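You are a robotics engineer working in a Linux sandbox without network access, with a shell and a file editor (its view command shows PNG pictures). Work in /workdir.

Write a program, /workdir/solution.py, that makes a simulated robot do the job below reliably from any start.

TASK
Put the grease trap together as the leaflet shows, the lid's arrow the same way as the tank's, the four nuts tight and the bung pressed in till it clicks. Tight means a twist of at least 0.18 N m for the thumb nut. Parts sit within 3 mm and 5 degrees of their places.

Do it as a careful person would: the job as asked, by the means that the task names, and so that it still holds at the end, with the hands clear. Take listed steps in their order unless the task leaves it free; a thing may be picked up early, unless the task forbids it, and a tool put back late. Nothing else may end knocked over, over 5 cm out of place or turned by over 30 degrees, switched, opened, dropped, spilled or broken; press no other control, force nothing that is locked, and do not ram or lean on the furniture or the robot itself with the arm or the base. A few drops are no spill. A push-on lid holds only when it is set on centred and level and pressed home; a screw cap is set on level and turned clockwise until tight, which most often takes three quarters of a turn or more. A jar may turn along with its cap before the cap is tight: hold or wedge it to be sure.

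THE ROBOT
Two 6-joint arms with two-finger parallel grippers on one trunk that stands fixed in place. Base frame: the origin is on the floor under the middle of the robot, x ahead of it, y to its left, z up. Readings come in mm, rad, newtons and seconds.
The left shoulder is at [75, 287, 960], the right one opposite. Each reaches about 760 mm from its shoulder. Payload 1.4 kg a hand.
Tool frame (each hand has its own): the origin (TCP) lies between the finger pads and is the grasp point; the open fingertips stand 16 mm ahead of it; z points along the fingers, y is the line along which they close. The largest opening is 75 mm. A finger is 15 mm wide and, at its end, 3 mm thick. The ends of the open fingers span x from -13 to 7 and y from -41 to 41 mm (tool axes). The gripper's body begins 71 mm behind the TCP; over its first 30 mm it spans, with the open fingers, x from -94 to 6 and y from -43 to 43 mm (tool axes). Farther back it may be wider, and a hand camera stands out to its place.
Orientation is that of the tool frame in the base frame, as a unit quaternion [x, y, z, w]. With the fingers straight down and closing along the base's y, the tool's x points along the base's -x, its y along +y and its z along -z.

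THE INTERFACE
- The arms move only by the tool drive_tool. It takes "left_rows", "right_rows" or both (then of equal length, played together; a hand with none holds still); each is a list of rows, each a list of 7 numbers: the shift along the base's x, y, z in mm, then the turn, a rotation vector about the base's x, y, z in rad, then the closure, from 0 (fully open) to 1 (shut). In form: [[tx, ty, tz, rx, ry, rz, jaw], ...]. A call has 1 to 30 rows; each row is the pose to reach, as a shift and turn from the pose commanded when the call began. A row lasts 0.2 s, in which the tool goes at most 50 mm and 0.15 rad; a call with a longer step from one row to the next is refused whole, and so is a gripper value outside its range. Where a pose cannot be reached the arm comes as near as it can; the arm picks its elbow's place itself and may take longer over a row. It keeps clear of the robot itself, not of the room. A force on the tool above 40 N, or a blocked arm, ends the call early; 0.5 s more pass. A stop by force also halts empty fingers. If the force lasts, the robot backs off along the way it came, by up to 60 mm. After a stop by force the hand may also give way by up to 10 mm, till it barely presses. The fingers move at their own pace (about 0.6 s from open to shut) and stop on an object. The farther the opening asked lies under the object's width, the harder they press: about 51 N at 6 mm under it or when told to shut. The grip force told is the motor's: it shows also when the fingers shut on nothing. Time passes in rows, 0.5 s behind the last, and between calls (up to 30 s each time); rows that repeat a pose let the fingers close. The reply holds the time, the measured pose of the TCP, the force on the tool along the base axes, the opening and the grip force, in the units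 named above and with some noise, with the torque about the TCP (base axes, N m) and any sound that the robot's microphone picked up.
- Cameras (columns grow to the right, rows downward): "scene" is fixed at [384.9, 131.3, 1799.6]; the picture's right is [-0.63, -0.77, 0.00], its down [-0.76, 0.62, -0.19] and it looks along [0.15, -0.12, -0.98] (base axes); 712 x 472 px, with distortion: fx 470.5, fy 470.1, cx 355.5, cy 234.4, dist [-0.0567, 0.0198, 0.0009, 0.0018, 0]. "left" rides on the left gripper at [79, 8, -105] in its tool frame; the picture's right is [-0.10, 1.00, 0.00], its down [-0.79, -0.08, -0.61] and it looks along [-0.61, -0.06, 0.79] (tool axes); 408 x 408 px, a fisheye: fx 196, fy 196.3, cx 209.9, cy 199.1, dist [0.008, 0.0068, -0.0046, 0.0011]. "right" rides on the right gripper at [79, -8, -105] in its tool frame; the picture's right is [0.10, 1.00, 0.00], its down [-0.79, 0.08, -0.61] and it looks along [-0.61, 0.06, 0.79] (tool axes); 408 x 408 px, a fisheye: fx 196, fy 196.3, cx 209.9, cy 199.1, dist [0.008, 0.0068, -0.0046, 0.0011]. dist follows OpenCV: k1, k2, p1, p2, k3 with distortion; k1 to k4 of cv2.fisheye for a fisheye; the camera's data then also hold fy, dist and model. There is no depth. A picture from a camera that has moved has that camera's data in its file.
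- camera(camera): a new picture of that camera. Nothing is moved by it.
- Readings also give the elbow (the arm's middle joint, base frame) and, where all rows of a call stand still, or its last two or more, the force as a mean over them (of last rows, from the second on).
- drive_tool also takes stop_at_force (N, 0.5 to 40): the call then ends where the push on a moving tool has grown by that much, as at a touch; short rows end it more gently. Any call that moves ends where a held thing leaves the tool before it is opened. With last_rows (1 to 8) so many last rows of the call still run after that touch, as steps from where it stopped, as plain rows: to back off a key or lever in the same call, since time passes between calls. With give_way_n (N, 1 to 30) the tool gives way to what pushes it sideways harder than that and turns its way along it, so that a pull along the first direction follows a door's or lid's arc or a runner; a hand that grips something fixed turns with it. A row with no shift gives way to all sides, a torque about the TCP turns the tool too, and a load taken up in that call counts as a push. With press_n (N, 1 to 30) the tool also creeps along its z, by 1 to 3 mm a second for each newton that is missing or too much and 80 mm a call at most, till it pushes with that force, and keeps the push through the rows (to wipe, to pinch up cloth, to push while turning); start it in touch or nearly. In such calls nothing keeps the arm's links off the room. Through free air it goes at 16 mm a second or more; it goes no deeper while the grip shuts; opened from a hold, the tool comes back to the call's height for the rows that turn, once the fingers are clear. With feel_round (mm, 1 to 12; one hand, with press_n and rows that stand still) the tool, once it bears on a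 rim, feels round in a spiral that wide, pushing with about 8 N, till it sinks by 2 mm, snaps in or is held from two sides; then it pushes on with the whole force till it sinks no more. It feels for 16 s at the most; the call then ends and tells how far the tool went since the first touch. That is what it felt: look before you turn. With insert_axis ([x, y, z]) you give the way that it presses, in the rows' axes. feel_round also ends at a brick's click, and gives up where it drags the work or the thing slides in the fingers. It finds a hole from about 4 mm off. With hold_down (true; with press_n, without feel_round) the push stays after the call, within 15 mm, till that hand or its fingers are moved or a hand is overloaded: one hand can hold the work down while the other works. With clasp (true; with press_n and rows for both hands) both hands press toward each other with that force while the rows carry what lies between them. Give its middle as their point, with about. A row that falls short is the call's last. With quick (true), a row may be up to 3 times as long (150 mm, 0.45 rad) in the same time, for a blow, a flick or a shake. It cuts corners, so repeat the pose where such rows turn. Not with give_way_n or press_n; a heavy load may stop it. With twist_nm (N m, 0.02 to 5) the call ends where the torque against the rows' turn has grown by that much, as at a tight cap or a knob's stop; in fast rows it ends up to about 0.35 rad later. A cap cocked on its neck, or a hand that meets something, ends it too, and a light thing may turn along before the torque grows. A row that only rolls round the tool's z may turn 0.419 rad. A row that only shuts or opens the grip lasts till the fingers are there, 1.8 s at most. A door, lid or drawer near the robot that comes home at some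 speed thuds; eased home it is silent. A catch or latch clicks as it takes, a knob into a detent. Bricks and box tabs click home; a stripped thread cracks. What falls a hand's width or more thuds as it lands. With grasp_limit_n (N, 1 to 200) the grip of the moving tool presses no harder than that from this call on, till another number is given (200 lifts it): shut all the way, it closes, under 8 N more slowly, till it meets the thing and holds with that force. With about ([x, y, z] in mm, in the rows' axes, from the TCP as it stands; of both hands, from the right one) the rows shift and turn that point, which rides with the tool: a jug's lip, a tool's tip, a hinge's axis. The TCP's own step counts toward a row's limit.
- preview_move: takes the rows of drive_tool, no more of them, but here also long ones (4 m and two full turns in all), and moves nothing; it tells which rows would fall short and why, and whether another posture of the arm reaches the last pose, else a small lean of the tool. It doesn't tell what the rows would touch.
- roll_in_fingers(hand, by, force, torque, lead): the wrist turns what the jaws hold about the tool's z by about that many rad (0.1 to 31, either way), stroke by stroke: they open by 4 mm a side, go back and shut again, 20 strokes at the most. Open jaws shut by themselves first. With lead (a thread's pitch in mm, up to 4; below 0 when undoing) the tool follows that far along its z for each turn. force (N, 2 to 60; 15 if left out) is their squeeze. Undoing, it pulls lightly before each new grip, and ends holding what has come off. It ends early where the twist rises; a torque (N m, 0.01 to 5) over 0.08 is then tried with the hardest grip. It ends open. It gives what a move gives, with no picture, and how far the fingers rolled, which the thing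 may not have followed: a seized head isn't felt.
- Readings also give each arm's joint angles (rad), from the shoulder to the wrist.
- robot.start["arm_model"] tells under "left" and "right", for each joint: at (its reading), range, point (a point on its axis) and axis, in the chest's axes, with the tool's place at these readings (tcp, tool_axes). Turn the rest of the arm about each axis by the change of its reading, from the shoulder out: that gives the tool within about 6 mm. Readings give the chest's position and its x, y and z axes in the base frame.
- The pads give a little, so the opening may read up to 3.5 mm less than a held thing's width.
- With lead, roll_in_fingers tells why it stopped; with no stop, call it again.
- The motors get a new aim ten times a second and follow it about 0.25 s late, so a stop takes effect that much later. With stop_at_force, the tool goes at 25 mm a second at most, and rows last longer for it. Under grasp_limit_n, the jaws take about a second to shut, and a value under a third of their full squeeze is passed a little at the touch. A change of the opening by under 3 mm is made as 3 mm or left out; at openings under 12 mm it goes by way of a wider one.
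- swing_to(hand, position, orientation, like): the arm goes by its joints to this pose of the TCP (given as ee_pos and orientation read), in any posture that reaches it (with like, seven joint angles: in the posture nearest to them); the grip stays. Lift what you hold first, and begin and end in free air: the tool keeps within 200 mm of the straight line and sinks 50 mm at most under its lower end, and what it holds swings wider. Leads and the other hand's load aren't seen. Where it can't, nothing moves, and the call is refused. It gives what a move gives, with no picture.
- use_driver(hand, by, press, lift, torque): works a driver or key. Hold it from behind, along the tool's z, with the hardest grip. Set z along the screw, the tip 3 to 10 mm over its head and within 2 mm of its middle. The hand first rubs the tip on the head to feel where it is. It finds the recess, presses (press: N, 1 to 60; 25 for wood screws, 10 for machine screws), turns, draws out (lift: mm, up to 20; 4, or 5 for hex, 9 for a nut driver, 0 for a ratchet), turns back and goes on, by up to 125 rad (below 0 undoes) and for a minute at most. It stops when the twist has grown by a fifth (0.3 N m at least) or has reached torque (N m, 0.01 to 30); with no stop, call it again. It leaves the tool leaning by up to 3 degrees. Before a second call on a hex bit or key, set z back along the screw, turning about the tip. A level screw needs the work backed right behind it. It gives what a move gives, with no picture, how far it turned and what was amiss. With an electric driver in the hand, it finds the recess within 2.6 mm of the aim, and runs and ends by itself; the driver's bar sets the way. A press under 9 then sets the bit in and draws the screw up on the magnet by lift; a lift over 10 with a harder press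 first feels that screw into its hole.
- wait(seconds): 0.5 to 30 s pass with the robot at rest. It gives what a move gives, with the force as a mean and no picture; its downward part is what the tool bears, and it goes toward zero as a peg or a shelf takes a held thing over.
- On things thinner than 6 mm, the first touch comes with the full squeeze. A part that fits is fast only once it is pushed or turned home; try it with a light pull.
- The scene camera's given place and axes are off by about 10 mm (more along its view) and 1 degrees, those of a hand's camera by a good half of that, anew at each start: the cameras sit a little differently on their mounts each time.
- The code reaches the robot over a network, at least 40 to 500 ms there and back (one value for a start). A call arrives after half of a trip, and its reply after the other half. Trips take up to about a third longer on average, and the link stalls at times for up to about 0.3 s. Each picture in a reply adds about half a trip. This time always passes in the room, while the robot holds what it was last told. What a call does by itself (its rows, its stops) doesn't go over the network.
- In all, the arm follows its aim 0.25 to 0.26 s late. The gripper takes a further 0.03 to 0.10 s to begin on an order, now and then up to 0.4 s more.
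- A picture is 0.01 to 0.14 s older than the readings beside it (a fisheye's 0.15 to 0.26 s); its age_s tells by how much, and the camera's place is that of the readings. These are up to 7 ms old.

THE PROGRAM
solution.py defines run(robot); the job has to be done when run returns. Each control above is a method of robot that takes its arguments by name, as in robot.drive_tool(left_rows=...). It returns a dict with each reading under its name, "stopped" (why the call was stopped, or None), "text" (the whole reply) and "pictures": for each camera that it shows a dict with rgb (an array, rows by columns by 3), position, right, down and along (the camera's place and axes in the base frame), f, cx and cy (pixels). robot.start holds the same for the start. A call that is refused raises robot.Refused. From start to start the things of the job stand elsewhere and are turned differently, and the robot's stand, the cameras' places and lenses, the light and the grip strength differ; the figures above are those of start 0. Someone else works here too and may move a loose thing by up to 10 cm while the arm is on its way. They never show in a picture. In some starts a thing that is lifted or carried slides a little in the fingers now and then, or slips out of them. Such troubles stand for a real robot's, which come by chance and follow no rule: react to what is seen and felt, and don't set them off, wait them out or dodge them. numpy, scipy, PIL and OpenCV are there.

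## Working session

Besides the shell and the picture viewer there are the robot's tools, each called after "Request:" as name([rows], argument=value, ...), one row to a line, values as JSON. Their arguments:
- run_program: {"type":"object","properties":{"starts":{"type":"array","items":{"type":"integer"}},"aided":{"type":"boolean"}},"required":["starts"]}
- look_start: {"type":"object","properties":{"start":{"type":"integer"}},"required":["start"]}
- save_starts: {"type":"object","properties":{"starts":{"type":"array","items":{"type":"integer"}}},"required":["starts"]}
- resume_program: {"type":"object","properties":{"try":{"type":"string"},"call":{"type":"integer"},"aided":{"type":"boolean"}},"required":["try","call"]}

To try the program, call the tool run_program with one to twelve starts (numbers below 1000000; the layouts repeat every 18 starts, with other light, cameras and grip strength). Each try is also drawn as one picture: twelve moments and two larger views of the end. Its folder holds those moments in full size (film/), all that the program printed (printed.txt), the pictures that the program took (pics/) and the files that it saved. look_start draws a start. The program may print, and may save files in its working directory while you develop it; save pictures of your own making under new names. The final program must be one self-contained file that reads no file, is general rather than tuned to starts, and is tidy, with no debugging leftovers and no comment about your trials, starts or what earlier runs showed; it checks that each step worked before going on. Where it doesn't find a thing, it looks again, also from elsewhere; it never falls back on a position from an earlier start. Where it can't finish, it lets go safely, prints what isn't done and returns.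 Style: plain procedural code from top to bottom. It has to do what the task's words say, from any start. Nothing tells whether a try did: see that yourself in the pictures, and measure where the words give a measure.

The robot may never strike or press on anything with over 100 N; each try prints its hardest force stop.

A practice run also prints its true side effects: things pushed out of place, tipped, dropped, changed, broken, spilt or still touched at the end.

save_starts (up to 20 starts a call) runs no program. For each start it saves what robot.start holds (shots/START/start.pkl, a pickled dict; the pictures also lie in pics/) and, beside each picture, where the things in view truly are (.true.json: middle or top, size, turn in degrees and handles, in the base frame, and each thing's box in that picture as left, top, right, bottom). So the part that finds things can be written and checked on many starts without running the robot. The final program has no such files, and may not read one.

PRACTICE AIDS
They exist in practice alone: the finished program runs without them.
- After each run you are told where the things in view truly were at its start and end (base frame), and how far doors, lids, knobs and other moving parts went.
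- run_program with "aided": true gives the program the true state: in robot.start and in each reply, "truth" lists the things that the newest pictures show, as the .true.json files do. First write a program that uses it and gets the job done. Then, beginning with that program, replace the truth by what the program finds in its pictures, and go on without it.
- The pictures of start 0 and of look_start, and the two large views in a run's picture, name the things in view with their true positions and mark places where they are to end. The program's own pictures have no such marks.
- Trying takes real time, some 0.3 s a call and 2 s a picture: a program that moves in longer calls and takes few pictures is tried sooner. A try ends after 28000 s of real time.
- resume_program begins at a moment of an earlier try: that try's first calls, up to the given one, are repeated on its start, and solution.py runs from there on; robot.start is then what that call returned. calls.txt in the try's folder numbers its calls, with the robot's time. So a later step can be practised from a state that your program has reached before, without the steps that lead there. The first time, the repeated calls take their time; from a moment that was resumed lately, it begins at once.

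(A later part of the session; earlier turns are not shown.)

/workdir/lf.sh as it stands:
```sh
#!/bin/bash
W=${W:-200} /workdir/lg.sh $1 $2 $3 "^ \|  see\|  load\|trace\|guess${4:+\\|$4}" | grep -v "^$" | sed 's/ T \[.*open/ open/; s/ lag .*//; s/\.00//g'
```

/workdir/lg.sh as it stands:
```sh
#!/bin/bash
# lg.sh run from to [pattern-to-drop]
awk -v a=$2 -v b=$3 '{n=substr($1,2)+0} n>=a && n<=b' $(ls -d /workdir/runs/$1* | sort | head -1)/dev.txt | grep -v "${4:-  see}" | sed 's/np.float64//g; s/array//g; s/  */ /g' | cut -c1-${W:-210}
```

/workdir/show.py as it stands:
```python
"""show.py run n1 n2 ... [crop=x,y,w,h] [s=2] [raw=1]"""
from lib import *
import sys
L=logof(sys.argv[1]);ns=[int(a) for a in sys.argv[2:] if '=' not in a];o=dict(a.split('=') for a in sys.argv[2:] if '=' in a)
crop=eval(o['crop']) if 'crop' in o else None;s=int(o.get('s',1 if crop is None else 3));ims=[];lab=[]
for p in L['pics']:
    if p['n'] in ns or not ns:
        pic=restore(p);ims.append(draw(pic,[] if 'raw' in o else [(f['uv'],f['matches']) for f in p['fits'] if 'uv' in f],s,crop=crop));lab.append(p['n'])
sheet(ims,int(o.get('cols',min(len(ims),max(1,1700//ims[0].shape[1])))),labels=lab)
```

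View /workdir/v/a.png

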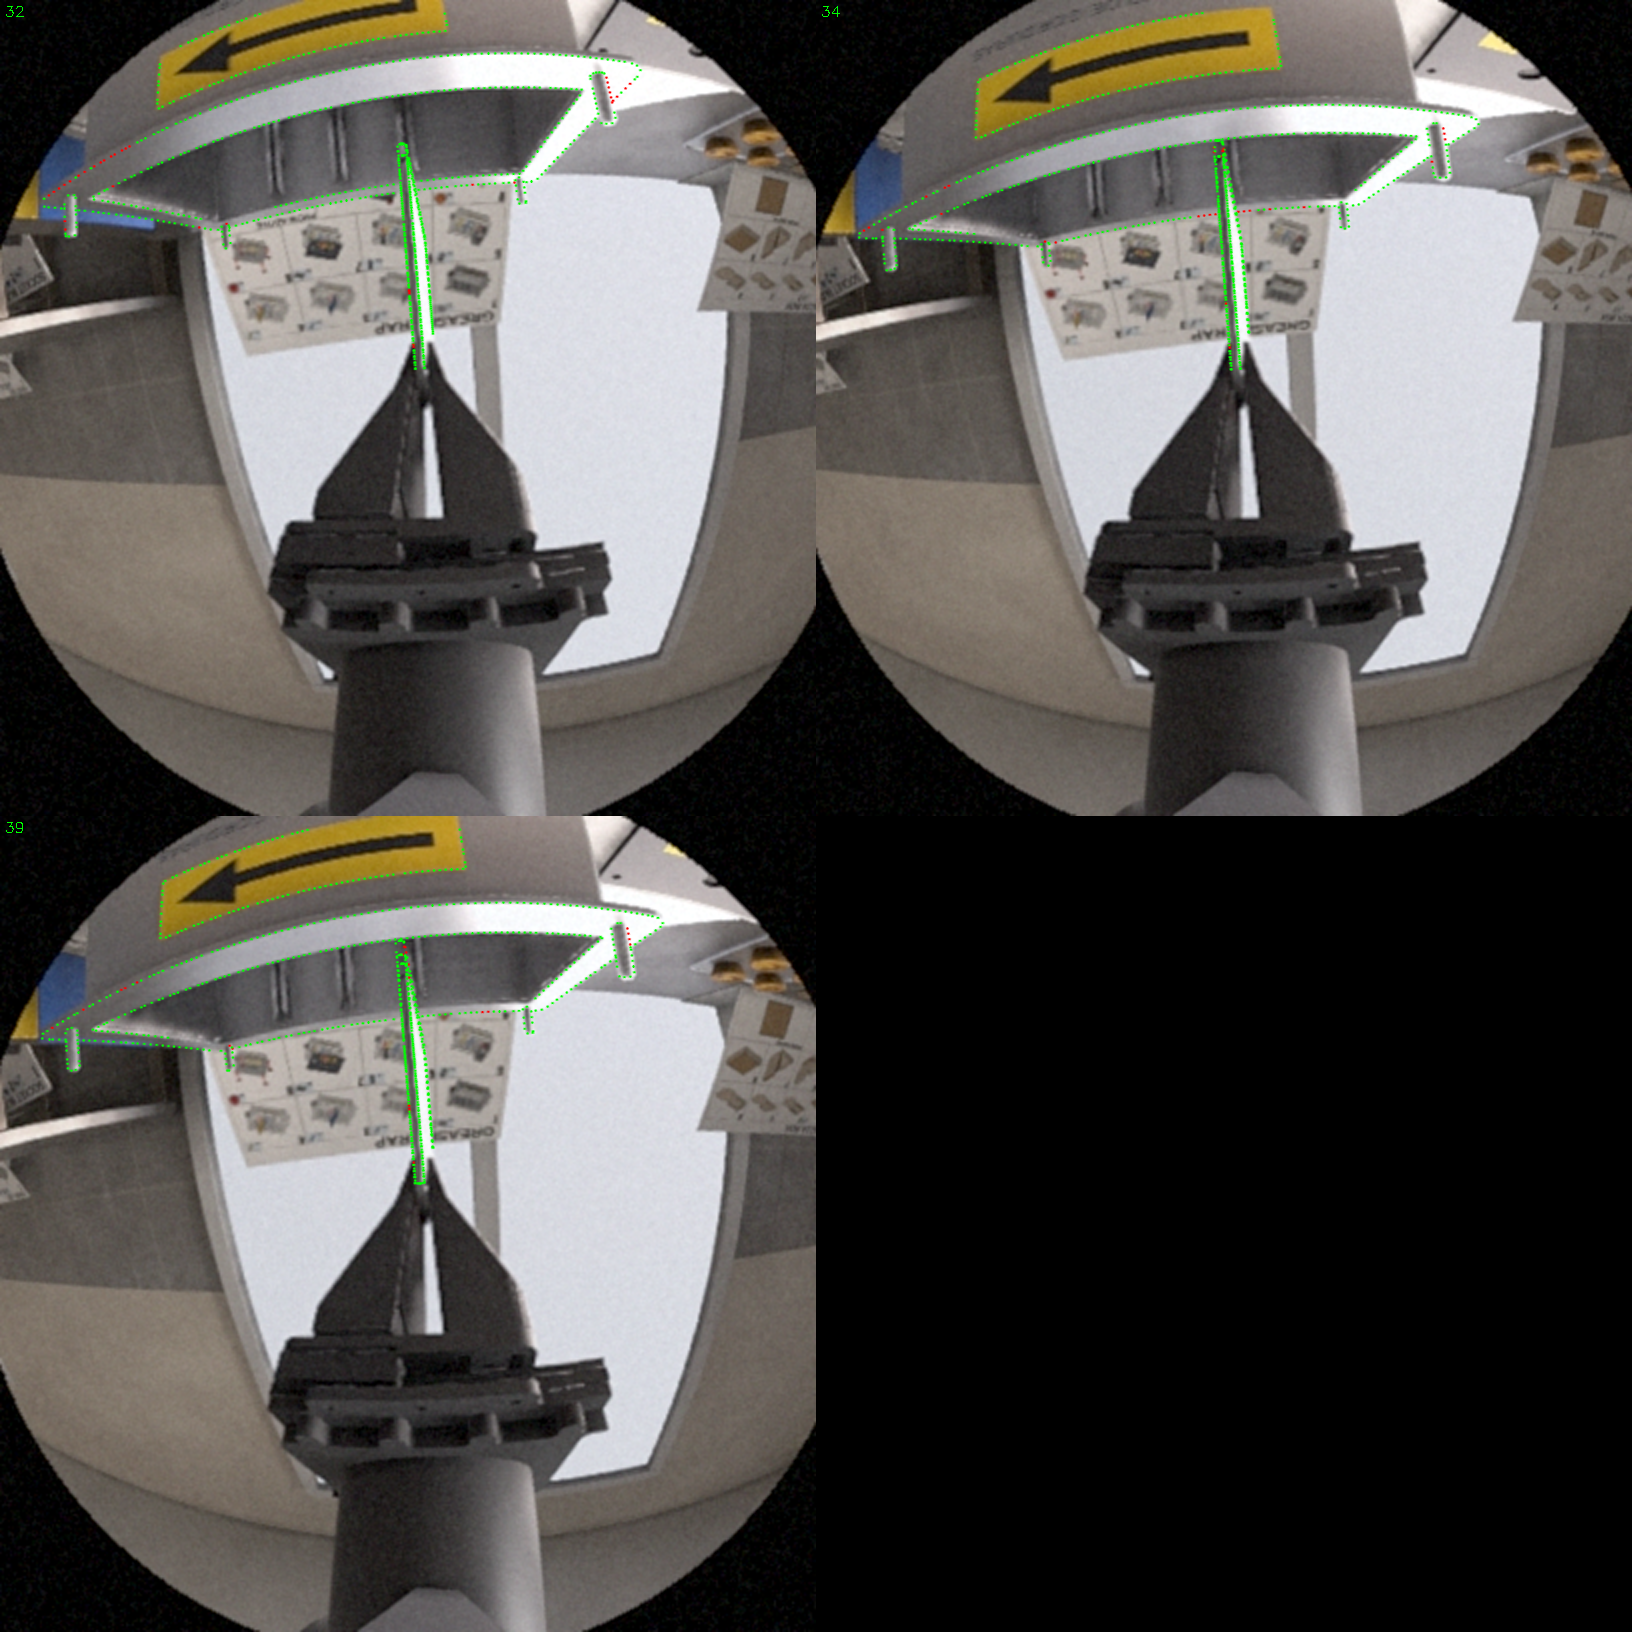

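```bash
cd /workdir && cat src/i_steps.py
```

```text
# ---------------------------------------------------------------- bringing the far studs within reach

def turn_left_to(axes):
    """The angle by which the tank has yet to turn to have the given axes."""
    return turn_vector(axes @ where("tank")[:3, :3].T)[2]


def swing_tank(k, turn):
    """Pinches near stud k and slides that end of the tank round the other end, by an angle."""
    point, pivot = np.array([*STUDS[k], STUD_TOP - 4.5]), np.array([-.65 * STUDS[k][0], 0, 0])
    end = where("tank") @ pose(pivot, rot_z(turn)) @ pose(-pivot)
    way = np.sign(turn) * unit(np.cross(UP, point - 2 * pivot))
    options = []
    for hand in HANDS:
        bearing = heading(point - apply(inverse(where("tank")), shoulder(hand)))
        for tilt in range(15, 41, 5):
            grip = pose((*STUDS[k], 0)) @ grip_above(STUD_TOP - 9.5, tilt * DEG, bearing)
            options.append((min(ease(hand, M @ grip, 30, {}, 30) for M in (where("tank"), end)) - .1 * tilt, hand, grip))
    _, hand, grip = max(options, key=lambda option: option[0])
    close_in(hand, "tank", grip, 30, 22)
    set_jaws(hand, 0, HARDEST)
    log("stud", *rd(hand))  #dev
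    if not 2 < S.opening[hand] < 9:
        raise Trouble("the stud is not in the fingers")
    grip, force = inverse(where("tank")) @ where(hand), 6.5
    for _ in range(30):
        if np.sign(turn) * turn_left_to(end[:3, :3]) < 1.6 * DEG or force > 17 or S.opening[hand] < 2:
            break
        at, push = apply(where("tank"), point), where("tank")[:3, :3] @ way
        tool, before = pose(8 * push) @ where("tank") @ grip, apply(where(hand), PAD)
        drive(hand, pressing(hand, [tool] * 2, force * push, at))
        shift, arm = (apply(where(hand), PAD) - before) * (1, 1, 0), np.cross(UP, at - where("tank")[:3, 3])
        slide = np.linalg.solve(np.eye(3) + np.outer(arm, arm) / 100 ** 2, shift)
        guess = on_ground(where("tank")[:3, 3] + slide, heading(where("tank")[:3, 0]) + arm @ slide / 100 ** 2)
        spread = 1 + .3 * np.linalg.norm(shift)
        put("tank", "board", guess, (spread, spread, .5, .005, .005, spread / 120))
        look(hand, "tank", "board")
        moved = (apply(where("tank"), point) - at) @ push
        force += 1.2 if moved < 2.5 else -1 if moved > 12 else 0
        log("drag", force, shift, moved, turn_left_to(end[:3, :3]) / DEG, *rel("tank", "board"), [truth_of("tank")[k] for k in ("centre", "yaw", "tilt")], *rd(hand))  #dev
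    loosen("tank", (1, 1, 0, 0, 0, .5 * DEG))
    let_go(hand, 30, 30)
    watch(hand, "board")


def draw_near(k):
    """If no hand can work at far stud k, draws that end of the tank toward the robot."""
    for _ in range(3):
        stud = apply(where("tank"), (*STUDS[k], 0))
        far = min(np.linalg.norm((stud - apply(base_error(hand, S.x), shoulder(hand)))[:2]) for hand in HANDS)
        log("far", k, float(far))  #dev
        if far < 606:
            return
        S.first_axes.setdefault(k, where("tank")[:3, :3])
        swing_tank(3 - k, -np.sign(STUDS[k][0]) * ((far - 585) / 230 + DEG))
    raise Trouble("a far stud stays out of reach")


def push_back(k):
    """Slides the end of the tank that was drawn near back to where it stood."""
    for _ in range(3 if S.setbacks < 4 else 0):
        turn = turn_left_to(S.first_axes[k]) if k in S.first_axes else 0
        if abs(turn) < 7 * DEG:
            return
        swing_tank(3 - k, turn)
    print("The tank may not be quite back where it stood.")


# ---------------------------------------------------------------- the steps of the leaflet

def fit_plate(name):
    """Sets the plate's near corner into its slot, then the far one, and slides it down, rocking it if it jams."""
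    def corner_at(y, z, slant):
        return pose((SLOT_X[name], y, z), rot_x(slant * DEG)) @ pose((0, 60.8, 0))

    goal = GOAL[name]
    styles = [(grip_at((0, y, PLATE_HEIGHT[name] - depth), tilt * DEG, 90 * DEG), .05 * tilt - .15 * y - .4 * depth)
              for tilt in range(16, 77, 4) for y in (0, -15, -30, -42, -50) for depth in (15, 21)]
    hand = take(name, styles, goal, 105)
    near, far = (0, -60, 0), (0, 60, 0)
    carry(hand, name, corner_at(-55, FLANGE_TOP + 28, 10))
    line_up(hand, name, corner_at(-55, FLANGE_TOP + 6, 10), .8, .012)
    trace(name)  #dev
    guide(hand, name, [corner_at(-56, RIB_TOP, 10)], 4)
    trace(name)  #dev
    jiggle(hand, name, corner_at(-56, RIB_TOP - 2, 10), near, 2, 2, rows=14, push=(0, -1, 0))
    trace(name)  #dev
    guide(hand, name, [corner_at(-60, RIB_TOP - 10, 10), corner_at(-61, RIB_TOP - 10, 4.5)], 4, near, (0, -2, -1))
    trace(name)  #dev
    jiggle(hand, name, corner_at(-61, RIB_TOP - 10, 3), far, 1.5, 2, rows=14, push=(0, -2, 0))
    trace(name)  #dev
    guide(hand, name, [corner_at(-61, RIB_TOP - 14, 0), corner_at(-61, RIB_TOP - 23, 0)], 4)
    trace(name)  #dev
    watch(hand, load=False)
    corners = apply(inverse(where("tank") @ goal) @ where(name), [near, far])
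    log("in slot", corners.ravel(), *rd(hand))  #dev
    if abs(corners[:, 0]).max() > 3.3 or corners[:, 2].max() > 80:
        raise Trouble(f"the {name} does not enter its slot")
    short = stop_short(name, tool_for(name, goal), obstacles(name))
    for force in (0, 2, 3, 4):
        middle, drop = where(name) @ pose((0, 0, 25)), short - off(name, goal)[1]
        rocks = force * DEG * np.sin(np.arange(1, 17 if force else 9) * np.pi / 4)
        poses = [raised(middle @ pose(R=rot_x(rock)) @ inverse(middle) @ where(hand), drop * min(k / 8, 1))
                 for k, rock in enumerate(rocks, 1)]
        drive(hand, pressing(hand, poses, -force * UP, middle[:3, 3]))
        watch(hand, load=False)
        log("down", short, force, np.array(off(name, goal)), *rd(hand))  #dev
        if off(name, goal)[1] < short + 5:
            break
    if off(name, goal)[1] > short + 22:
        raise Trouble(f"the {name} does not slide down its slot")
    leave_thing(hand, name)
    check_inside(hand, name, goal, (.5, .7, 2 + short / 3, .5 * DEG, .5 * DEG, .4 * DEG))


def leave_strainer(hand, name, level):
    """Lowers the strainer as far as the hand can go, centres it in its chamber and lets it slide to the floor."""
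    short, middle = max(stop_short(name, tool_for(name, GOAL[name]), obstacles(name)), 4), (0, 0, 30)
    guide(hand, name, [raised(GOAL[name], short)], 8)
    for _ in range(5):
        watch(hand, load=False)
        if off(name, GOAL[name])[1] > short + 14:
            raise Trouble("the strainer does not go down into the tank")
        aim = tool_for(name, raised(GOAL[name], short))
        if miss(hand, aim, apply(local_pose(name), middle))[0] < level:
            break
        settle(hand, aim, .7 * level, 2, .012, apply(local_pose(name), middle), 2)
    log(short, *rd(hand))  #dev
    set_jaws(hand, S.jaws[name][2])
    leave_thing(hand, name)
    check_inside(hand, name, GOAL[name], (2.2, 2.2, 1.5, .5 * DEG, .5 * DEG, 1 * DEG), level=8)
    put(name, "tank", where("tank") @ GOAL[name], (2.2, 2.2, .2, .1 * DEG, .1 * DEG, 1 * DEG))
    if not see(S.picture, name):
        raise Trouble("the strainer does not stand on the tank's floor")
    tell(name)  #dev
    log("measured", np.array(off(name, GOAL[name])))  #dev


def fit_strainer(name):
    """Takes the strainer by its rim and lowers it into the inlet's chamber."""
    goal = GOAL[name]
    hand = take(name, [(grip_at((0, 0, 81), tilt * DEG), .05 * tilt) for tilt in range(0, 56, 5)], goal, 105)
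    carry(hand, name, raised(goal, 122))
    line_up(hand, name, raised(goal, 104), 1, .015)
    guide(hand, name, [raised(goal, 55)], 8)
    watch(hand)
    if off(name, goal)[1] > 69:
        raise Trouble("the strainer does not go into the tank")
    leave_strainer(hand, name, 1.5)


def centre_strainer(name):
    """Unless the strainer has landed right in the middle of its chamber, sets it there by its handle."""
    if S.setbacks == 0 and off(name, GOAL[name])[0] < 1.2:
        return
    S.jaws[name] = JAWS_ON_HANDLE
    styles = [(grip_at((0, 0, 83), tilt * DEG, 90 * DEG), .05 * tilt) for tilt in range(0, 56, 5)]
    hand = take(name, styles, GOAL[name], 30)
    if off(name, GOAL[name])[0] > 10:
        carry(hand, name, raised(GOAL[name], 122))
    leave_strainer(hand, name, .9)
    if off(name, GOAL[name])[0] > 1.4 + .15 * S.setbacks:
        raise Trouble("the strainer stands aside of its place")


def fit_pipe(name):
    """Lowers the pipe into the outlet's chamber and works it onto the spigot."""
    goal = GOAL[name]
    styles = [(grip_at((0, 0, z), tilt * DEG), .05 * tilt + .4 * (z - 60)) for tilt in range(0, 56, 5) for z in (60, 66, 72)]
    hand = take(name, styles, goal, 105)
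    carry(hand, name, raised(goal, 120))
    watch(hand)
    guide(hand, name, [raised(goal, 105), raised(goal, 45)], 8)
    line_up(hand, name, raised(goal, 26), .5, .02, load=False)
    guide(hand, name, [raised(goal, 12)], 4)
    for k in range(5):
        watch(hand, load=False)
        if off(name, goal)[1] < 16.5:
            break
        jiggle(hand, name, raised(goal, 16), (0, 0, 0), 2, 1.5 + .6 * k, rows=20)
    else:
        raise Trouble("the pipe does not go onto its spigot")
    guide(hand, name, [raised(goal, -3)], 4)
    drive(hand, pressing(hand, [tool_for(name, goal)] * 2, -4 * UP, where(name)[:3, 3]))
    watch(hand, load=False)
    leave_thing(hand, name)
    check_seat(hand, name, goal, level=5)


def stud_depths():
    """How far each stud has entered the lid."""
    return STUD_TOP - apply(inverse(where("tank")) @ where("lid"), np.c_[STUDS, np.zeros(4)])[:, 2]


def thread_lid(hand):
    """Works the slanted lid onto one stud, then onto its neighbour, then onto the other two."""
    def slanted(spot, pitch, roll):
        return pose(np.add(spot, STUD_TOP * UP), rot_y(pitch * DEG) @ rot_x(roll * DEG)) @ pose(np.negative(spot))

    stages = [((*STUDS[0], 0), -1.5, -3, 2, 0), ((*STUDS[1], 0), -1.5, -4, 2, .005), ((0, -74, 0), 0, -2.5, 3, .005)]
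    place = raised(slanted(*stages[0][:3]), 4)
    move(hand, tool_for("lid", place), 7)
    watch(hand)
    settle(hand, tool_for("lid", place), .8, 2, .012, apply(local_pose("lid"), stages[0][0]))
    failures = [0, 0, 0]
    while max(failures) < 5:
        depth = stud_depths()
        log("depths", depth, *rel("lid"))  #dev
        if depth.min() > 3.5:
            return
        k = 0 if depth[0] < 3 else 1 if depth[1] < 3 else 2
        spot, pitch, roll, force, turn = stages[k]
        stray = pose(np.r_[RANDOM.normal(0, 1, 2) * min(failures[k], 1), 0])
        jiggle(hand, "lid", stray @ slanted(spot, pitch, roll), spot, force, 2.5 + .4 * failures[k], turn)
        failures[k] += 1
        watch(hand)
    raise Trouble("the lid does not go over the studs")


def fit_lid(name):
    draw_near(0)
    goal = GOAL[name]
    styles = [(grip_at((-.5 * tilt * np.cos(bearing), 0, 16), tilt * DEG, bearing), .15 * tilt)
              for tilt in range(0, 51, 5) for bearing in BOTH_WAYS]
    hand = take(name, styles, goal, 30)
    carry(hand, name, pose((0, -65, STUD_TOP + 16)))
    watch(hand)
    move(hand, leaned_into_reach(hand, tool_for(name, pose((0, 0, STUD_TOP + 14)))), 10)
    thread_lid(hand)
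    for _ in range(4):
        jiggle(hand, name, goal, (0, 0, 0), 4, 1, rows=10)
        watch(hand)
        log(stud_depths())  #dev
        if stud_depths().min() > 15.5:
            break
    else:
        raise Trouble("the lid does not come down on the tank")
    leave_thing(hand, name)
    check_seat(hand, name, goal, level=3, height=3)
    put(name, "tank", where("tank") @ goal, np.zeros(6))
    S.closed = True


def stroke_range(hand, name):
    """The tilt and the first and last bearing of the widest clockwise stroke round a nut on its stud."""
    centre, scene = raised(where(name), -nut_gap(name))[:3, 3], obstacles(name)
    bearings = heading(centre - shoulder(hand)) + np.arange(-70, 71, 5) * DEG
    options = [(-999, 0, 0, 0)]
    for tilt in np.arange(10, 46, 5) * DEG:
        first = None
        for bearing in bearings:
            tool = pose(centre) @ grip_at((0, 0, 11.5), tilt, bearing)
            free = min(reach_margin(hand, tool), reach_margin(hand, raised(tool, 20))) > -2 and hand_room(tool, 40, scene) > 2
            first = None if not free else bearing if first is None else first
            if free:
                options.append((bearing - first - .6 * tilt - 6 * max(tilt - 40 * DEG, 0), tilt, bearing, first))
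    _, tilt, first, last = max(options)
    log("stroke", tilt / DEG, (first - bearings[14]) / DEG, (last - bearings[14]) / DEG)  #dev
    if first - last < 20 * DEG:
        raise Trouble(f"the {hand} hand has no room to turn the nut")
    return tilt, first, last


def nut_gap(name):
    """How high a nut stands above the lid."""
    return local_pose(name)[2, 3] - FLANGE_TOP - LID_THICKNESS


def twist(hand):
    """The clockwise torque (N m) at the pads: the mean of the reading and of what the last two joints' lag tells."""
    tool, points, axes = arm_chain(hand, S.q[hand])
    spoke = apply(tool, PAD) - points[5]
    share = axes[4:] @ spoke / abs(spoke[2])
    by_lag = (share * trailing(hand)[4:] - abs(share) * FRICTION[4:]) @ STIFFNESS[4:]
    return (by_lag + S.reply[hand + "_wrist_torque"][2] - FRICTION[5] * STIFFNESS[5]) / 2


def stroke(start, end, step):
    """The bearings of a stroke's rows, with a gentle start and stop."""
    count = int(abs(end - start) / step) + 1
    return start + (end - start) * np.r_[np.arange(count) + .5, count] / count


def screw_down(hand, name):
    """Runs the nut down with light, quick strokes, then tightens it with firm ones, shorter once it resists."""
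    def tool_at(bearing):
        return pose(where(name)[:3, 3]) @ grip_at((0, 0, 11.5), tilt, bearing)

    tilt, first, last = stroke_range(hand, name)
    travel(hand, raised(tool_at(first), 22), 40)
    watch(hand, name)
    move(hand, tool_at(first), 8)
    turned, firm, resisted = 0, False, []
    while turned < 12 * 2 * np.pi and len(resisted) < 8:
        loosen(name, (0, 0, .4, 0, 0, 0))
        shown = watch(hand, name)[name]
        settle(hand, tool_at(first), 2, 2, .04, PAD, 2)
        firm = firm or nut_gap(name) < .4
        end = max(last, first - (30 if resisted else 75 if firm else 180) * DEG)
        poses = [tool_at(bearing) for bearing in stroke(first, end, .1 if firm else .3)]
        commands = pressing(hand, poses, -2 * UP, where(name)[:3, 3])
        drive(hand, [arm_joints(hand, S.aim[hand])[0]] + commands, [1] * (len(poses) + 1),
              quick=True, grasp_limit_n=40 if firm else 10)
        turned, torque = turned + first - end, twist(hand)
        log("turned", turned / 6.283, firm, float(torque), S.reply[hand + "_wrist_torque"][2], float(nut_gap(name)), np.array(miss(hand, tool_at(end))), *rd(hand)[4:])  #dev
        tell(name)  #dev
        if not in_fingers(hand, name):
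            if not shown:
                put(name, hand, where(name))
            raise Trouble("the nut is not in the fingers")
        if firm and torque > .15:
            resisted.append(torque)
        if len(resisted) > 2 and max(resisted) > .22:
            print(f"{name}: tightened with {max(resisted):.2f} N m")
            return let_go(hand, 40, 30)
        firm = firm or torque > .1 and nut_gap(name) < 3.5
        if nut_gap(name) > .5:
            S.base[name] = raised(S.base[name], -THREAD_PITCH * (first - end) / (2 * np.pi))
        poses = [tool_at(bearing) for bearing in stroke(end, first, .33)]
        drive(hand, [wanted_joints(hand, tool_at(end))] + commands_along(hand, poses), [closure(40)] * (len(poses) + 1), quick=True)
    raise Trouble("the nut does not get tight")


def nut_on(k):
    stud = pose((*STUDS[k], 0))
    return next((nut for nut in NUTS if S.parent[nut] == "tank" and off(nut, stud)[0] < 8), None)


def set_nut(k):
    """Takes the handiest free nut and works it onto stud k."""
    stud = pose((*STUDS[k], STUD_TOP))
    styles = [(grip_above(4, tilt * DEG), .1 * tilt + max(tilt - 40, 0)) for tilt in (0, 10, 20, 25, 30, 35, 40, 45)]
    free = [nut for nut in NUTS if S.parent[nut] in HANDS] or sorted({*NUTS} - {*map(nut_on, range(4))})
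    name = max(free, key=lambda nut: len(free) == 1 or choose_grip(nut, styles, raised(stud, -7), 25)[0])
    hand = take(name, styles, raised(stud, -7), 25)
    carry(hand, name, raised(stud, 22))
    line_up(hand, name, raised(stud, 4), .6, .02)
    for n in range(5):
        depth = min(off(name, stud)[1], 0) - 1.5
        jiggle(hand, name, raised(stud, depth), (0, 0, 0), 1.5, 2 + .4 * n, rows=20)
        watch(hand)
        level, above, _ = off(name, stud)
        log("on stud", float(level), float(above), *rd(hand))  #dev
        if above < -4 or level > 5:
            break
    if not -11 < above < -4 or level > 5:
        raise Trouble("the nut does not find its stud")
    leave_thing(hand, name, 22)
    put(name, "tank", where("tank") @ raised(stud, above), (.6, .6, 1.2, .7 * DEG, .7 * DEG, .7 * DEG))
    check_seat(hand, name, raised(stud, -7), level=4)
    checkpoint("nut placed %d" % k)  #dev


def fit_nut(k):
    if k < 2:
        draw_near(k)
    if not nut_on(k):
        set_nut(k)
    screw_down(S.working, nut_on(k))


def press_home(hand, name, place):
    """Presses the bung down harder and harder while it sinks; tells whether it has snapped in."""
    heights = []
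    for force in (1, 5, 9, 12, 14, 16, 18, 20, 22, 24):
        drive(hand, pressing(hand, [tool_for(name, raised(place, 1))] * 2, -force * UP, where(name)[:3, 3]))
        if S.reply.get("heard"):
            return True
        watch(hand, load=False)
        heights.append(off(name, place)[1])
        log("press", force, np.array(off(name, place)), *rd(hand))  #dev
        if force > 13 and heights[1] - heights[-1] < 1.2:
            break
    return heights[1] - heights[-1] > 4.2


def fit_bung(name):
    """Sets the bung on its hole and presses it in; if it does not give, tries again a little aside."""
    goal = GOAL[name]
    styles = [(grip_above(13, tilt * DEG), .15 * tilt) for tilt in range(0, 41, 5)]
    hand = take(name, styles, goal, 30)
    carry(hand, name, raised(goal, 32))
    for k in range(7):
        place = goal @ pose(rot_z(2.5 * k) @ (2.4 * min(k, 1), 0, 0))
        place = place @ pose(DEV.get('bung_off', (0, 0, 0)))  #dev
        line_up(hand, name, raised(place, 10), .5, .02)
        if press_home(hand, name, place):
            break
        move(hand, raised(where(hand), 9), 4)
    else:
        raise Trouble("the bung does not click in")
    leave_thing(hand, name, 25)
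    put(name, "tank", where("tank") @ goal, (1, 1, 1.5, 1 * DEG, 1 * DEG, 1 * DEG))
    check_seat(hand, name, goal, level=4)


# ---------------------------------------------------------------- the job

def find_kit(picture):
    """Finds the board; if the arms hide it, they make way and the scene camera looks again."""
    if find_board(picture):
        return
    for hand in HANDS:
        bearing = SIDE[hand] * 1.2
        tool = pose(shoulder(hand) + rot_z(bearing) @ (230, 0, 120), tool_axes(bearing, 0))
        drive(hand, commands_along(hand, line(where(hand), raised(where(hand), 70), 25)))
        drive(hand, commands_along(hand, arc(hand, where(hand), tool, 25)))
        if find_board(snapshot("scene")):
            return
    raise Trouble("the parts board is not to be seen")


def attempt(what, step, argument):
    """Does a step; after trouble it makes things safe and begins the step again."""
    for setbacks in range(8):
        S.setbacks = setbacks
        try:
            step(argument)
            checkpoint("done " + what)  #dev
            return True
        except Trouble as trouble:
            print(f"{what}: {trouble}")
            log("TROUBLE", what, trouble)  #dev
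            checkpoint("trouble " + what)  #dev
        try:
            recover()
        except Trouble as trouble:
            print(f"{what}: {trouble}")
            log("TROUBLE in recover", what, trouble)  #dev
    return False


def finish(hand):
    """Sets down whatever is still held and takes the hand away."""
    if held_by(hand):
        set_back(hand, held_by(hand))
    park(hand)


def run(robot):
    steps = [("finding the kit", find_kit, begin(robot)), ("bringing the tank within reach", draw_near, 0),
             *[(name, fit_plate, name) for name in SLOT_X],
             ("strainer", fit_strainer, "strainer"), ("centring the strainer", centre_strainer, "strainer"),
             ("pipe", fit_pipe, "pipe"), ("lid", fit_lid, "lid"),
             ("far left nut", fit_nut, 0), ("sliding the tank's left end back", push_back, 0),
             ("far right nut", fit_nut, 1), ("sliding the tank's right end back", push_back, 1),
             ("near right nut", fit_nut, 2), ("near left nut", fit_nut, 3), ("bung", fit_bung, "bung")]
    steps = steps[resumed_at(robot, steps):]  #dev
    while steps and attempt(*steps[0]):
        steps.pop(0)
    if S.working:
        attempt("clearing the hands", finish, S.working)
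    print("Not done: " + ", ".join(step[0] for step in steps) if steps else "The grease trap is put together.")
```

```bash
cd /workdir && python3 show.py 060_start177 32 34 39 raw=1 s=5 crop=170,50,80,170 cols=3; cp v/a.png v/b.png;  python3 show.py 060_start187 23 25 s=2 cols=2; cp v/a.png v/c.png; python3 show.py 060_start187 23 25 raw=1 s=5 crop=160,30,90,190 cols=3; ./lf.sh 060_start187 18 26 | cut -c1-220
```

```text
[21] closing in [ 1. 0.3 0.4 -0.1 -0.3 0. ] F [-0.4 -0.9 -1. ] open 26 grip 0
[21] closed in [ 1. 0.3 0.4 -0.1 -0.3 0. ]
[21] == round screen t=36 real=72
[22] shut F [-1.9 1.3 0.3] open 2.50 grip 56
[23] lifted 0 21.50 [ 4. -1.1 1.8 0.2 0.2 0. ] F [ 1.1 -0.3 -2.4] open 2.50 grip 55.80
[25] SLID [ -0. -1.2 -18.1 -0.7 0.1 -0.1]
[25] holds 16.23 -5.44 6.56
[25] TROUBLE screen the screen has shifted in the fingers
[25] == trouble screen t=41 real=78
[26] holds 16.23 -5.44 6.56
```

View /workdir/v/b.png

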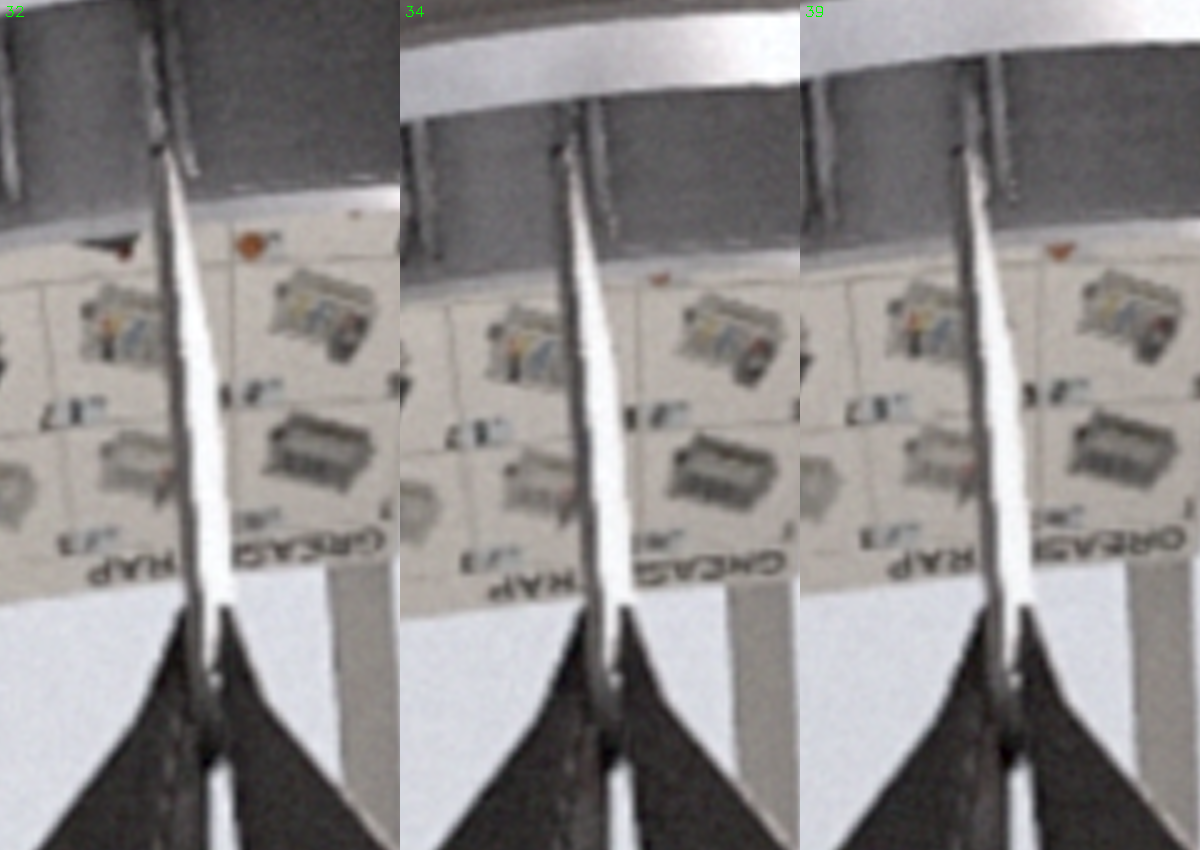

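View /workdir/v/c.png

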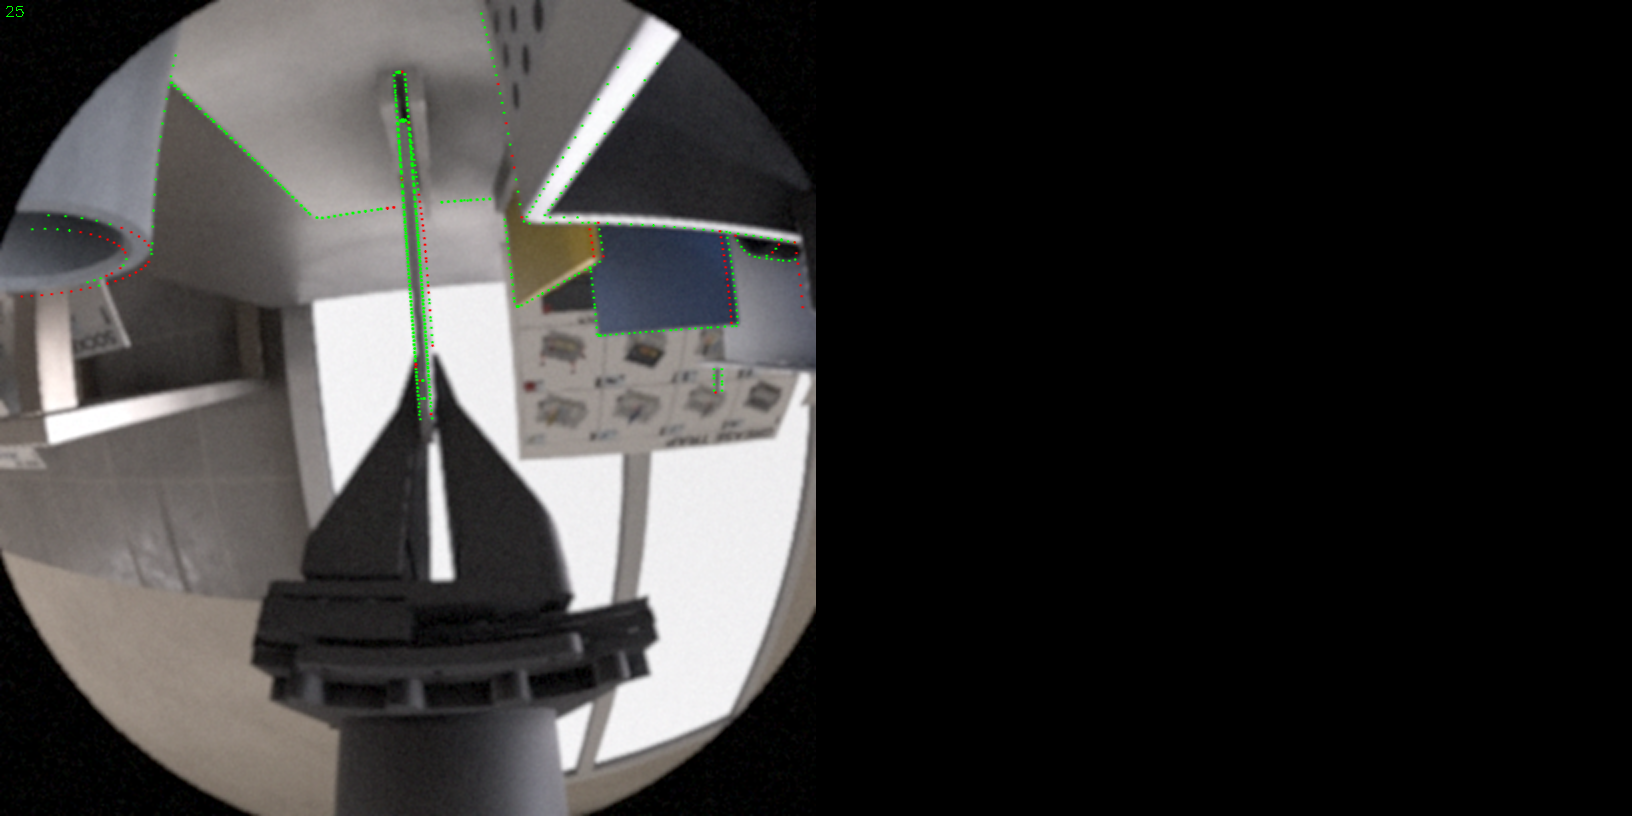

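```bash
cd /workdir && ./lf.sh 060_start177 39 58 | cut -c1-260; echo; ./lf.sh 060_start187 26 50 | cut -c1-260; cat lf.sh; cat src/f_motion.py
```

```text
[39] SLID [ 0.3 -0.3 -7.7 -0. -0.1 0. ]
[39] holds 13.51 -5.48 -0.04
[39] TROUBLE screen the screen has shifted in the fingers
[39] == trouble screen t=53 real=88
[40] holds 13.51 -5.48 -0.04
[43] truth screen [114.6 -2.2 156. ] yaw 0 tilt 1 | belief [115.4 0.4 143.1] yaw -0.1 tilt 1.3
[45] truth screen [113.9 -3. 140. ] yaw 0 tilt 0 | belief [113.5 0.2 127.6] yaw 0.2 tilt 1.2
[47] truth screen [114.6 -3.7 125. ] yaw 0 tilt 1 | belief [115.5 -1.9 113.2] yaw -0.1 tilt 0.7
[49] truth screen [114.6 -3.7 125. ] yaw 0 tilt 1 | belief [115.3 -1.3 114. ] yaw 0.0 tilt 0.0
[50] closing in [ 5. -0.8 -4.8 -0.4 0.6 1.6] F [-0.3 0. 0.6] open 12 grip 0.10
[54] closing in [ 0.3 -0.1 0.9 -0.7 0.1 0.2] F [-0.8 0.6 0. ] open 12 grip 0
[54] closed in [ 0.3 -0.1 0.9 -0.7 0.1 0.2]
[55] shut F [-0.2 0.5 0.4] open 2.30 grip 56
[56] !! stopped in row 6 (left hand): the held thing left the tool; the commanded pose is now the measured one
[56] TROUBLE screen the left arm was stopped: stopped in row 6 (left hand): the held thing left the tool; the commanded pose is now the measured one
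[56] == trouble screen t=71 real=107

[26] holds 16.23 -5.44 6.56
[29] truth screen [113.2 -1.1 157. ] yaw 0 tilt 1 | belief [114.1 -0.5 140.8] yaw -0.5 tilt 1.5
[31] truth screen [114.6 -1.2 143. ] yaw 0 tilt 0 | belief [115.1 -1.2 127.2] yaw -0.1 tilt 1.1
[36] truth screen [115.3 -0.5 145. ] yaw 0 tilt 0 | belief [116.1 0.2 127.7] yaw -0.1 tilt 0.6
[38] truth screen [113.2 0.3 129. ] yaw 0 tilt 0 | belief [113.4 0.6 112.5] yaw 0.1 tilt 0.9
[40] truth screen [113.2 0.3 129. ] yaw 0 tilt 0 | belief [113.1 -0.1 114. ] yaw -0.0 tilt 0.0
[41] closing in [ 6.8 0.8 1.5 -0.6 1.1 2. ] F [ 0.7 -0.1 -0.2] open 12 grip 0
[46] closing in [-1.1 0.5 -0.6 -0.4 0.4 0.1] F [-2.1 -0.4 0.6] open 12 grip 0.10
[46] closed in [-1.1 0.5 -0.6 -0.4 0.4 0.1]
[47] shut F [0.1 1.2 1.1] open 2.50 grip 55.40
[48] lifted 0 24.74 [ 0.8 -1. 1.1 0.2 0. -0.2] F [-2.9 0.4 -3.9] open 2 grip 56.30
[49] !! stopped in row 3 (left hand): the held thing left the tool; the commanded pose is now the measured one
[49] TROUBLE screen the left arm was stopped: stopped in row 3 (left hand): the held thing left the tool; the commanded pose is now the measured one
[49] == trouble screen t=70 real=108
#!/bin/bash
W=${W:-200} /workdir/lg.sh $1 $2 $3 "^ \|  see\|  load\|trace\|guess${4:+\\|$4}" | grep -v "^$" | sed 's/ T \[.*open/ open/; s/ lag .*//; s/\.00//g'

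# ---------------------------------------------------------------- room for the hand

def solid_table(name):
    solids = SHAPES[name]["solids"]
    corners = SHAPES[name]["edges"][:, :3]
    return (np.vstack(solids), np.cumsum([0] + [len(s) for s in solids[:-1]]),
            corners.min(0) - (40, 40, 60), corners.max(0) + 60)


SOLID_TABLES = {name: solid_table(name) for name in SHAPES}
TABLE_BELOW_BOARD = 12


def obstacles(*skip):
    """The things that stand about, each with the pose that takes the base frame into its own."""
    return {name: inverse(where(name)) for name in S.parent if name not in skip and S.parent[name] not in HANDS}


def distance(points, scene):
    """How near the points come to the things of a scene or to the table; 40 stands for far."""
    nearest = min(40, points[:, 2].min() - S.table)
    for name, to_own in scene.items():
        planes, first, low, high = SOLID_TABLES[name]
        own = apply(to_own, points)
        own = own[((own > low) & (own < high)).all(1)]
        if len(own):
            depth = np.maximum.reduceat(own @ planes[:, :3].T + planes[:, 3], first, axis=1)
            nearest = min(nearest, depth.min())
    return nearest


def fingers_at(opening):
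    one = FINGER_POINTS + (0, opening / 2, 0)
    return np.vstack([one, one * (1, -1, 1)])


def hand_points(hand):
    """Points on the hand and on what it holds, in the tool's frame."""
    name = held_by(hand)
    load = [apply(local_pose(name), SHAPES[name]["edges"][::3, :3])] if name else []
    return np.vstack([fingers_at(S.opening[hand]), BODY_POINTS, *load])


def reach_margin(hand, tool):
    """Positive if the arm reaches the pose with room to spare; roughly in mm."""
    q, stretch = true_joints(hand, tool)
    q = q - S.x[SLOTS[hand, "offset"]]
    wrist = apply(tool, (-44, 0, -166.3)) - shoulder(hand)
    return min(505 - stretch, stretch - 130, 200 * (np.minimum(q - JOINT_LOW, JOINT_HIGH - q).min() - .07),
               np.hypot(wrist[0], wrist[1]) - 130)


def leaned_into_reach(hand, tool):
    """The pose itself, or else the pose leaned about the TCP as little as the arm needs."""
    across = np.cross(unit((tool[:3, 3] - shoulder(hand)) * (1, 1, 0)), UP)
    for degrees in sorted(np.arange(-60, 61, 1.5), key=abs):
        leaned = pose(tool[:3, 3], nudge(np.r_[0, 0, 0, across * degrees * DEG])[:3, :3] @ tool[:3, :3])
        if reach_margin(hand, leaned) >= -4:
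            return leaned
    raise Trouble(f"the {hand} arm does not reach {tool[:3, 3].round()}")


def raised(tool, height):
    return pose(height * UP) @ tool


# ---------------------------------------------------------------- moving

def wanted_joints(hand, tool):
    """The readings that the joints will have when the tool truly is at the pose."""
    q = true_joints(hand, tool)[0]
    return q - joint_error(hand, q - S.x[SLOTS[hand, "offset"]], S.x, 0)


def closure(opening):
    return float(np.clip(1 - opening / FULL_OPENING, 0, 1))


def drive(hand, commands, jaws=None, **options):
    """Sends one row for each commanded set of joint angles, and more where the steps are too long."""
    jaws = [S.jaw[hand]] * len(commands) if jaws is None else jaws
    steps, last, pace = [], arm_joints(hand, S.aim[hand])[0], 3 if options.get("quick") else 1
    for q, jaw in zip(commands, jaws):
        q = np.clip(q, JOINT_LOW + (.01, .01, .3, .01, .01, .01), JOINT_HIGH - .01)
        gap = between(arm_chain(hand, last)[0], arm_chain(hand, q)[0])
        size = max(np.linalg.norm(gap[:3]) / 44, np.linalg.norm(gap[3:]) / .135, abs(q - last).max() / .25)
        count = int(size / pace) + 1
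        steps += [(arm_chain(hand, last + (q - last) * k / count)[0], jaw) for k in range(1, count + 1)]
        last = q
    while steps:
        start, rows = S.aim[hand], []
        while steps and len(rows) < 30 and np.linalg.norm(between(start, steps[0][0])[3:]) < 2.8:
            aim, jaw = steps.pop(0)
            shift, turn = aim[:3, 3] - start[:3, 3], turn_vector(aim[:3, :3] @ start[:3, :3].T)
            rows.append([float(v) for v in (*shift, *turn, jaw)])
        try:
            reply = S.robot.drive_tool(**{hand + "_rows": rows}, **options)
        except S.robot.Refused as refusal:
            raise Trouble(f"a move was refused: {refusal}")
        S.aim[hand], S.jaw[hand] = aim, jaw
        take_reply(reply)
        if reply["stopped"]:
            S.aim[hand] = arm_chain(hand, S.q[hand])[0]
            raise Trouble(f"the {hand} arm was stopped: {reply['stopped']}")


def lead(hand, q):
    """How far the command must lie beyond the joints q to bear the load."""
    return -load_torque(hand, q) / STIFFNESS


def line(start, end, step):
    """Poses from start (left out) to end, with steps of at most `step` mm at the fingers or the wrist."""
    shift, turn = end[:3, 3] - start[:3, 3], turn_vector(end[:3, :3] @ start[:3, :3].T)
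    count = int(max(np.linalg.norm(shift), 300 * np.linalg.norm(turn)) / step) + 1
    return [pose(start[:3, 3] + shift * f, nudge(np.r_[0, 0, 0, turn * f])[:3, :3] @ start[:3, :3])
            for f in np.arange(1, count + 1) / count]


def commands_along(hand, poses, start=None):
    """Joint commands that lead each joint by its friction in the way that it is going."""
    q = S.q[hand] if start is None else start
    drag = np.clip(trailing(hand) / FRICTION, -1, 1) * (start is None)
    commands = []
    for tool in poses:
        q, before = wanted_joints(hand, tool), q
        drag = np.clip(drag + (q - before) / .003, -1, 1)
        commands.append(q + lead(hand, q) + (.9 * FRICTION - S.x[SLOTS[hand, "backlash"]]) * drag)
    return commands


def move(hand, tool, step=20, opening=None):
    """Goes straight to a pose, easing in at the end."""
    if opening is not None:
        S.jaw[hand] = closure(opening)
    poses = line(where(hand), tool, step)
    if len(poses) > 1:
        poses[-1:] = line(poses[-2], tool, step * .55)
    drive(hand, commands_along(hand, poses))


def miss(hand, tool, point=(0, 0, 0)):
    """How far a point of the tool is from where the pose would have it: level, in height, in angle."""
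    now = where(hand)
    gap = apply(tool, point) - apply(now, point)
    return np.hypot(gap[0], gap[1]), abs(gap[2]), np.linalg.norm(between(now, tool)[3:])


def correction(J, gap):
    """The error to be expected, and the joints' turns, if a gap is closed with the joints whose columns J holds."""
    thrift = np.diag(1 / np.array([.02, .012, .012, .03, .03, .03]) ** 2)
    need = np.linalg.solve(J.T @ J + thrift, J.T @ gap)
    return np.sum((J @ need - gap) ** 2) + np.sum((J * JERK) ** 2) + need @ thrift @ need, need


def settle(hand, tool, level=1., height=2., angle=.02, point=(0, 0, 0), tries=4):
    """Corrects the joints, against their friction, till a point of the tool is near enough to its aim."""
    for _ in range(tries):
        if (np.array(miss(hand, tool, point)) <= (level, height, angle)).all():
            return True
        q, now = S.q[hand], where(hand)
        trust = 1 / np.array([level, level, height, angle, angle, angle])
        gap = np.r_[apply(tool, point) - apply(now, point), turn_vector(tool[:3, :3] @ now[:3, :3].T)] * trust
        J = arm_jacobian(hand, q, apply(now, point)) * trust[:, None]
        need = min((correction(J * used, gap) for used in JOINT_SETS), key=lambda option: option[0])[1]
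        way = np.sign(need)
        lag, slack = trailing(hand), S.x[SLOTS[hand, "backlash"]] * (np.tanh(S.lag[hand] / .003) - way)
        drag = np.where(abs(need) > .001, way * np.clip(way * lag, .8 * FRICTION, 2.5 * FRICTION) + slack, .8 * lag)
        drive(hand, [q + need + lead(hand, q) + drag])
    return bool((np.array(miss(hand, tool, point)) <= (level, height, angle)).all())


def arc(hand, start, end, step):
    """Poses from start to end that swing round the arm's base."""
    centre = shoulder(hand) * (1, 1, 0)
    a, b = (heading(M[:3, 3] - centre) for M in (start, end))
    flat = [pose(R=rot_z(-angle)) @ pose(-centre) @ M for angle, M in ((a, start), (b, end))]
    rolls = [SIDE[hand] * arm_joints(hand, M)[0][5] for M in (start, end)]
    flat = [M @ pose(R=rot_z(roll)) for M, roll in zip(flat, rolls)]
    span = max(np.linalg.norm(end[:3, 3] - start[:3, 3]), 300 * np.linalg.norm(between(start, end)[3:]),
               300 * abs(rolls[1] - rolls[0]))
    count, turn = int(span / step) + 1, between(*flat)[3:]
    return [pose(centre, rot_z(a + f * (b - a)))
            @ pose(flat[0][:3, 3] * (1 - f) + flat[1][:3, 3] * f, flat[0][:3, :3])
            @ nudge(np.r_[0, 0, 0, turn * f]) @ pose(R=rot_z(-rolls[0] * (1 - f) - rolls[1] * f))
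            for f in np.arange(1, count + 1) / count]


def way_through(poses, step):
    return [M for a, b in zip(poses, poses[1:]) if np.linalg.norm(between(a, b)) > 1 for M in line(a, b, step)]


def out_from_under(hand, tool, points):
    """The pose shifted outward as far as it takes for the hand's points to rise past the robot's trunk."""
    away = unit((tool[:3, 3] - shoulder(hand)) * (1, 1, 0))
    column = np.vstack([apply(raised(tool, height), points) for height in range(0, 121, 40)])
    shift = next((s for s in range(0, 100, 5) if distance(column + s * away, {"trunk": np.eye(4)}) > 8), 0)
    return pose(shift * away) @ tool


def travel(hand, tool, opening=None, step=30):
    """Goes to a pose by the lowest way, up, across and down, that leaves room around hand and load."""
    start, scene, points = where(hand), obstacles(), hand_points(hand)
    if opening is not None:
        points = np.vstack([points, fingers_at(opening)])
    first, last = (out_from_under(hand, M, points) for M in (start, tool))
    for rise in range(0, 261, 20):
        top = min(start[2, 3], tool[2, 3]) + rise
        a, b = (raised(M, max(top - M[2, 3], 0)) for M in (first, last))
        across = [leaned_into_reach(hand, M) for M in arc(hand, a, b, step)]
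        room = [distance(apply(M, points), scene) for M in across]
        ends = [distance(apply(M, points), scene) - 3 for M in (first, last)]
        gone = [np.array([np.linalg.norm(between(end, M) * (1, 1, 1, 150, 150, 150)) for M in across])
                for end in (a, b)]
        if (room >= np.minimum(28, np.minimum(ends[0] + .4 * gone[0], ends[1] + .4 * gone[1]))).all():
            break
    else:
        raise Trouble(f"no free way for the {hand} hand")
    up, down = way_through([start, first, a], step * .7), way_through([b, last, tool], step * .7)
    poses = [leaned_into_reach(hand, M) for M in up] + across + [leaned_into_reach(hand, M) for M in down]
    if len(poses) > 1:
        poses[-1:] = line(poses[-2], poses[-1], step * .4)
    jaws = [S.jaw[hand] if opening is None or k < len(up) else closure(opening) for k in range(len(poses))]
    drive(hand, commands_along(hand, poses), jaws)


def set_jaws(hand, opening, force=None):
    """Opens or shuts the fingers where the hand stands."""
    options = {} if force is None else {"grasp_limit_n": force}
    drive(hand, [arm_joints(hand, S.aim[hand])[0]] * 2, [closure(opening)] * 2, **options)
```

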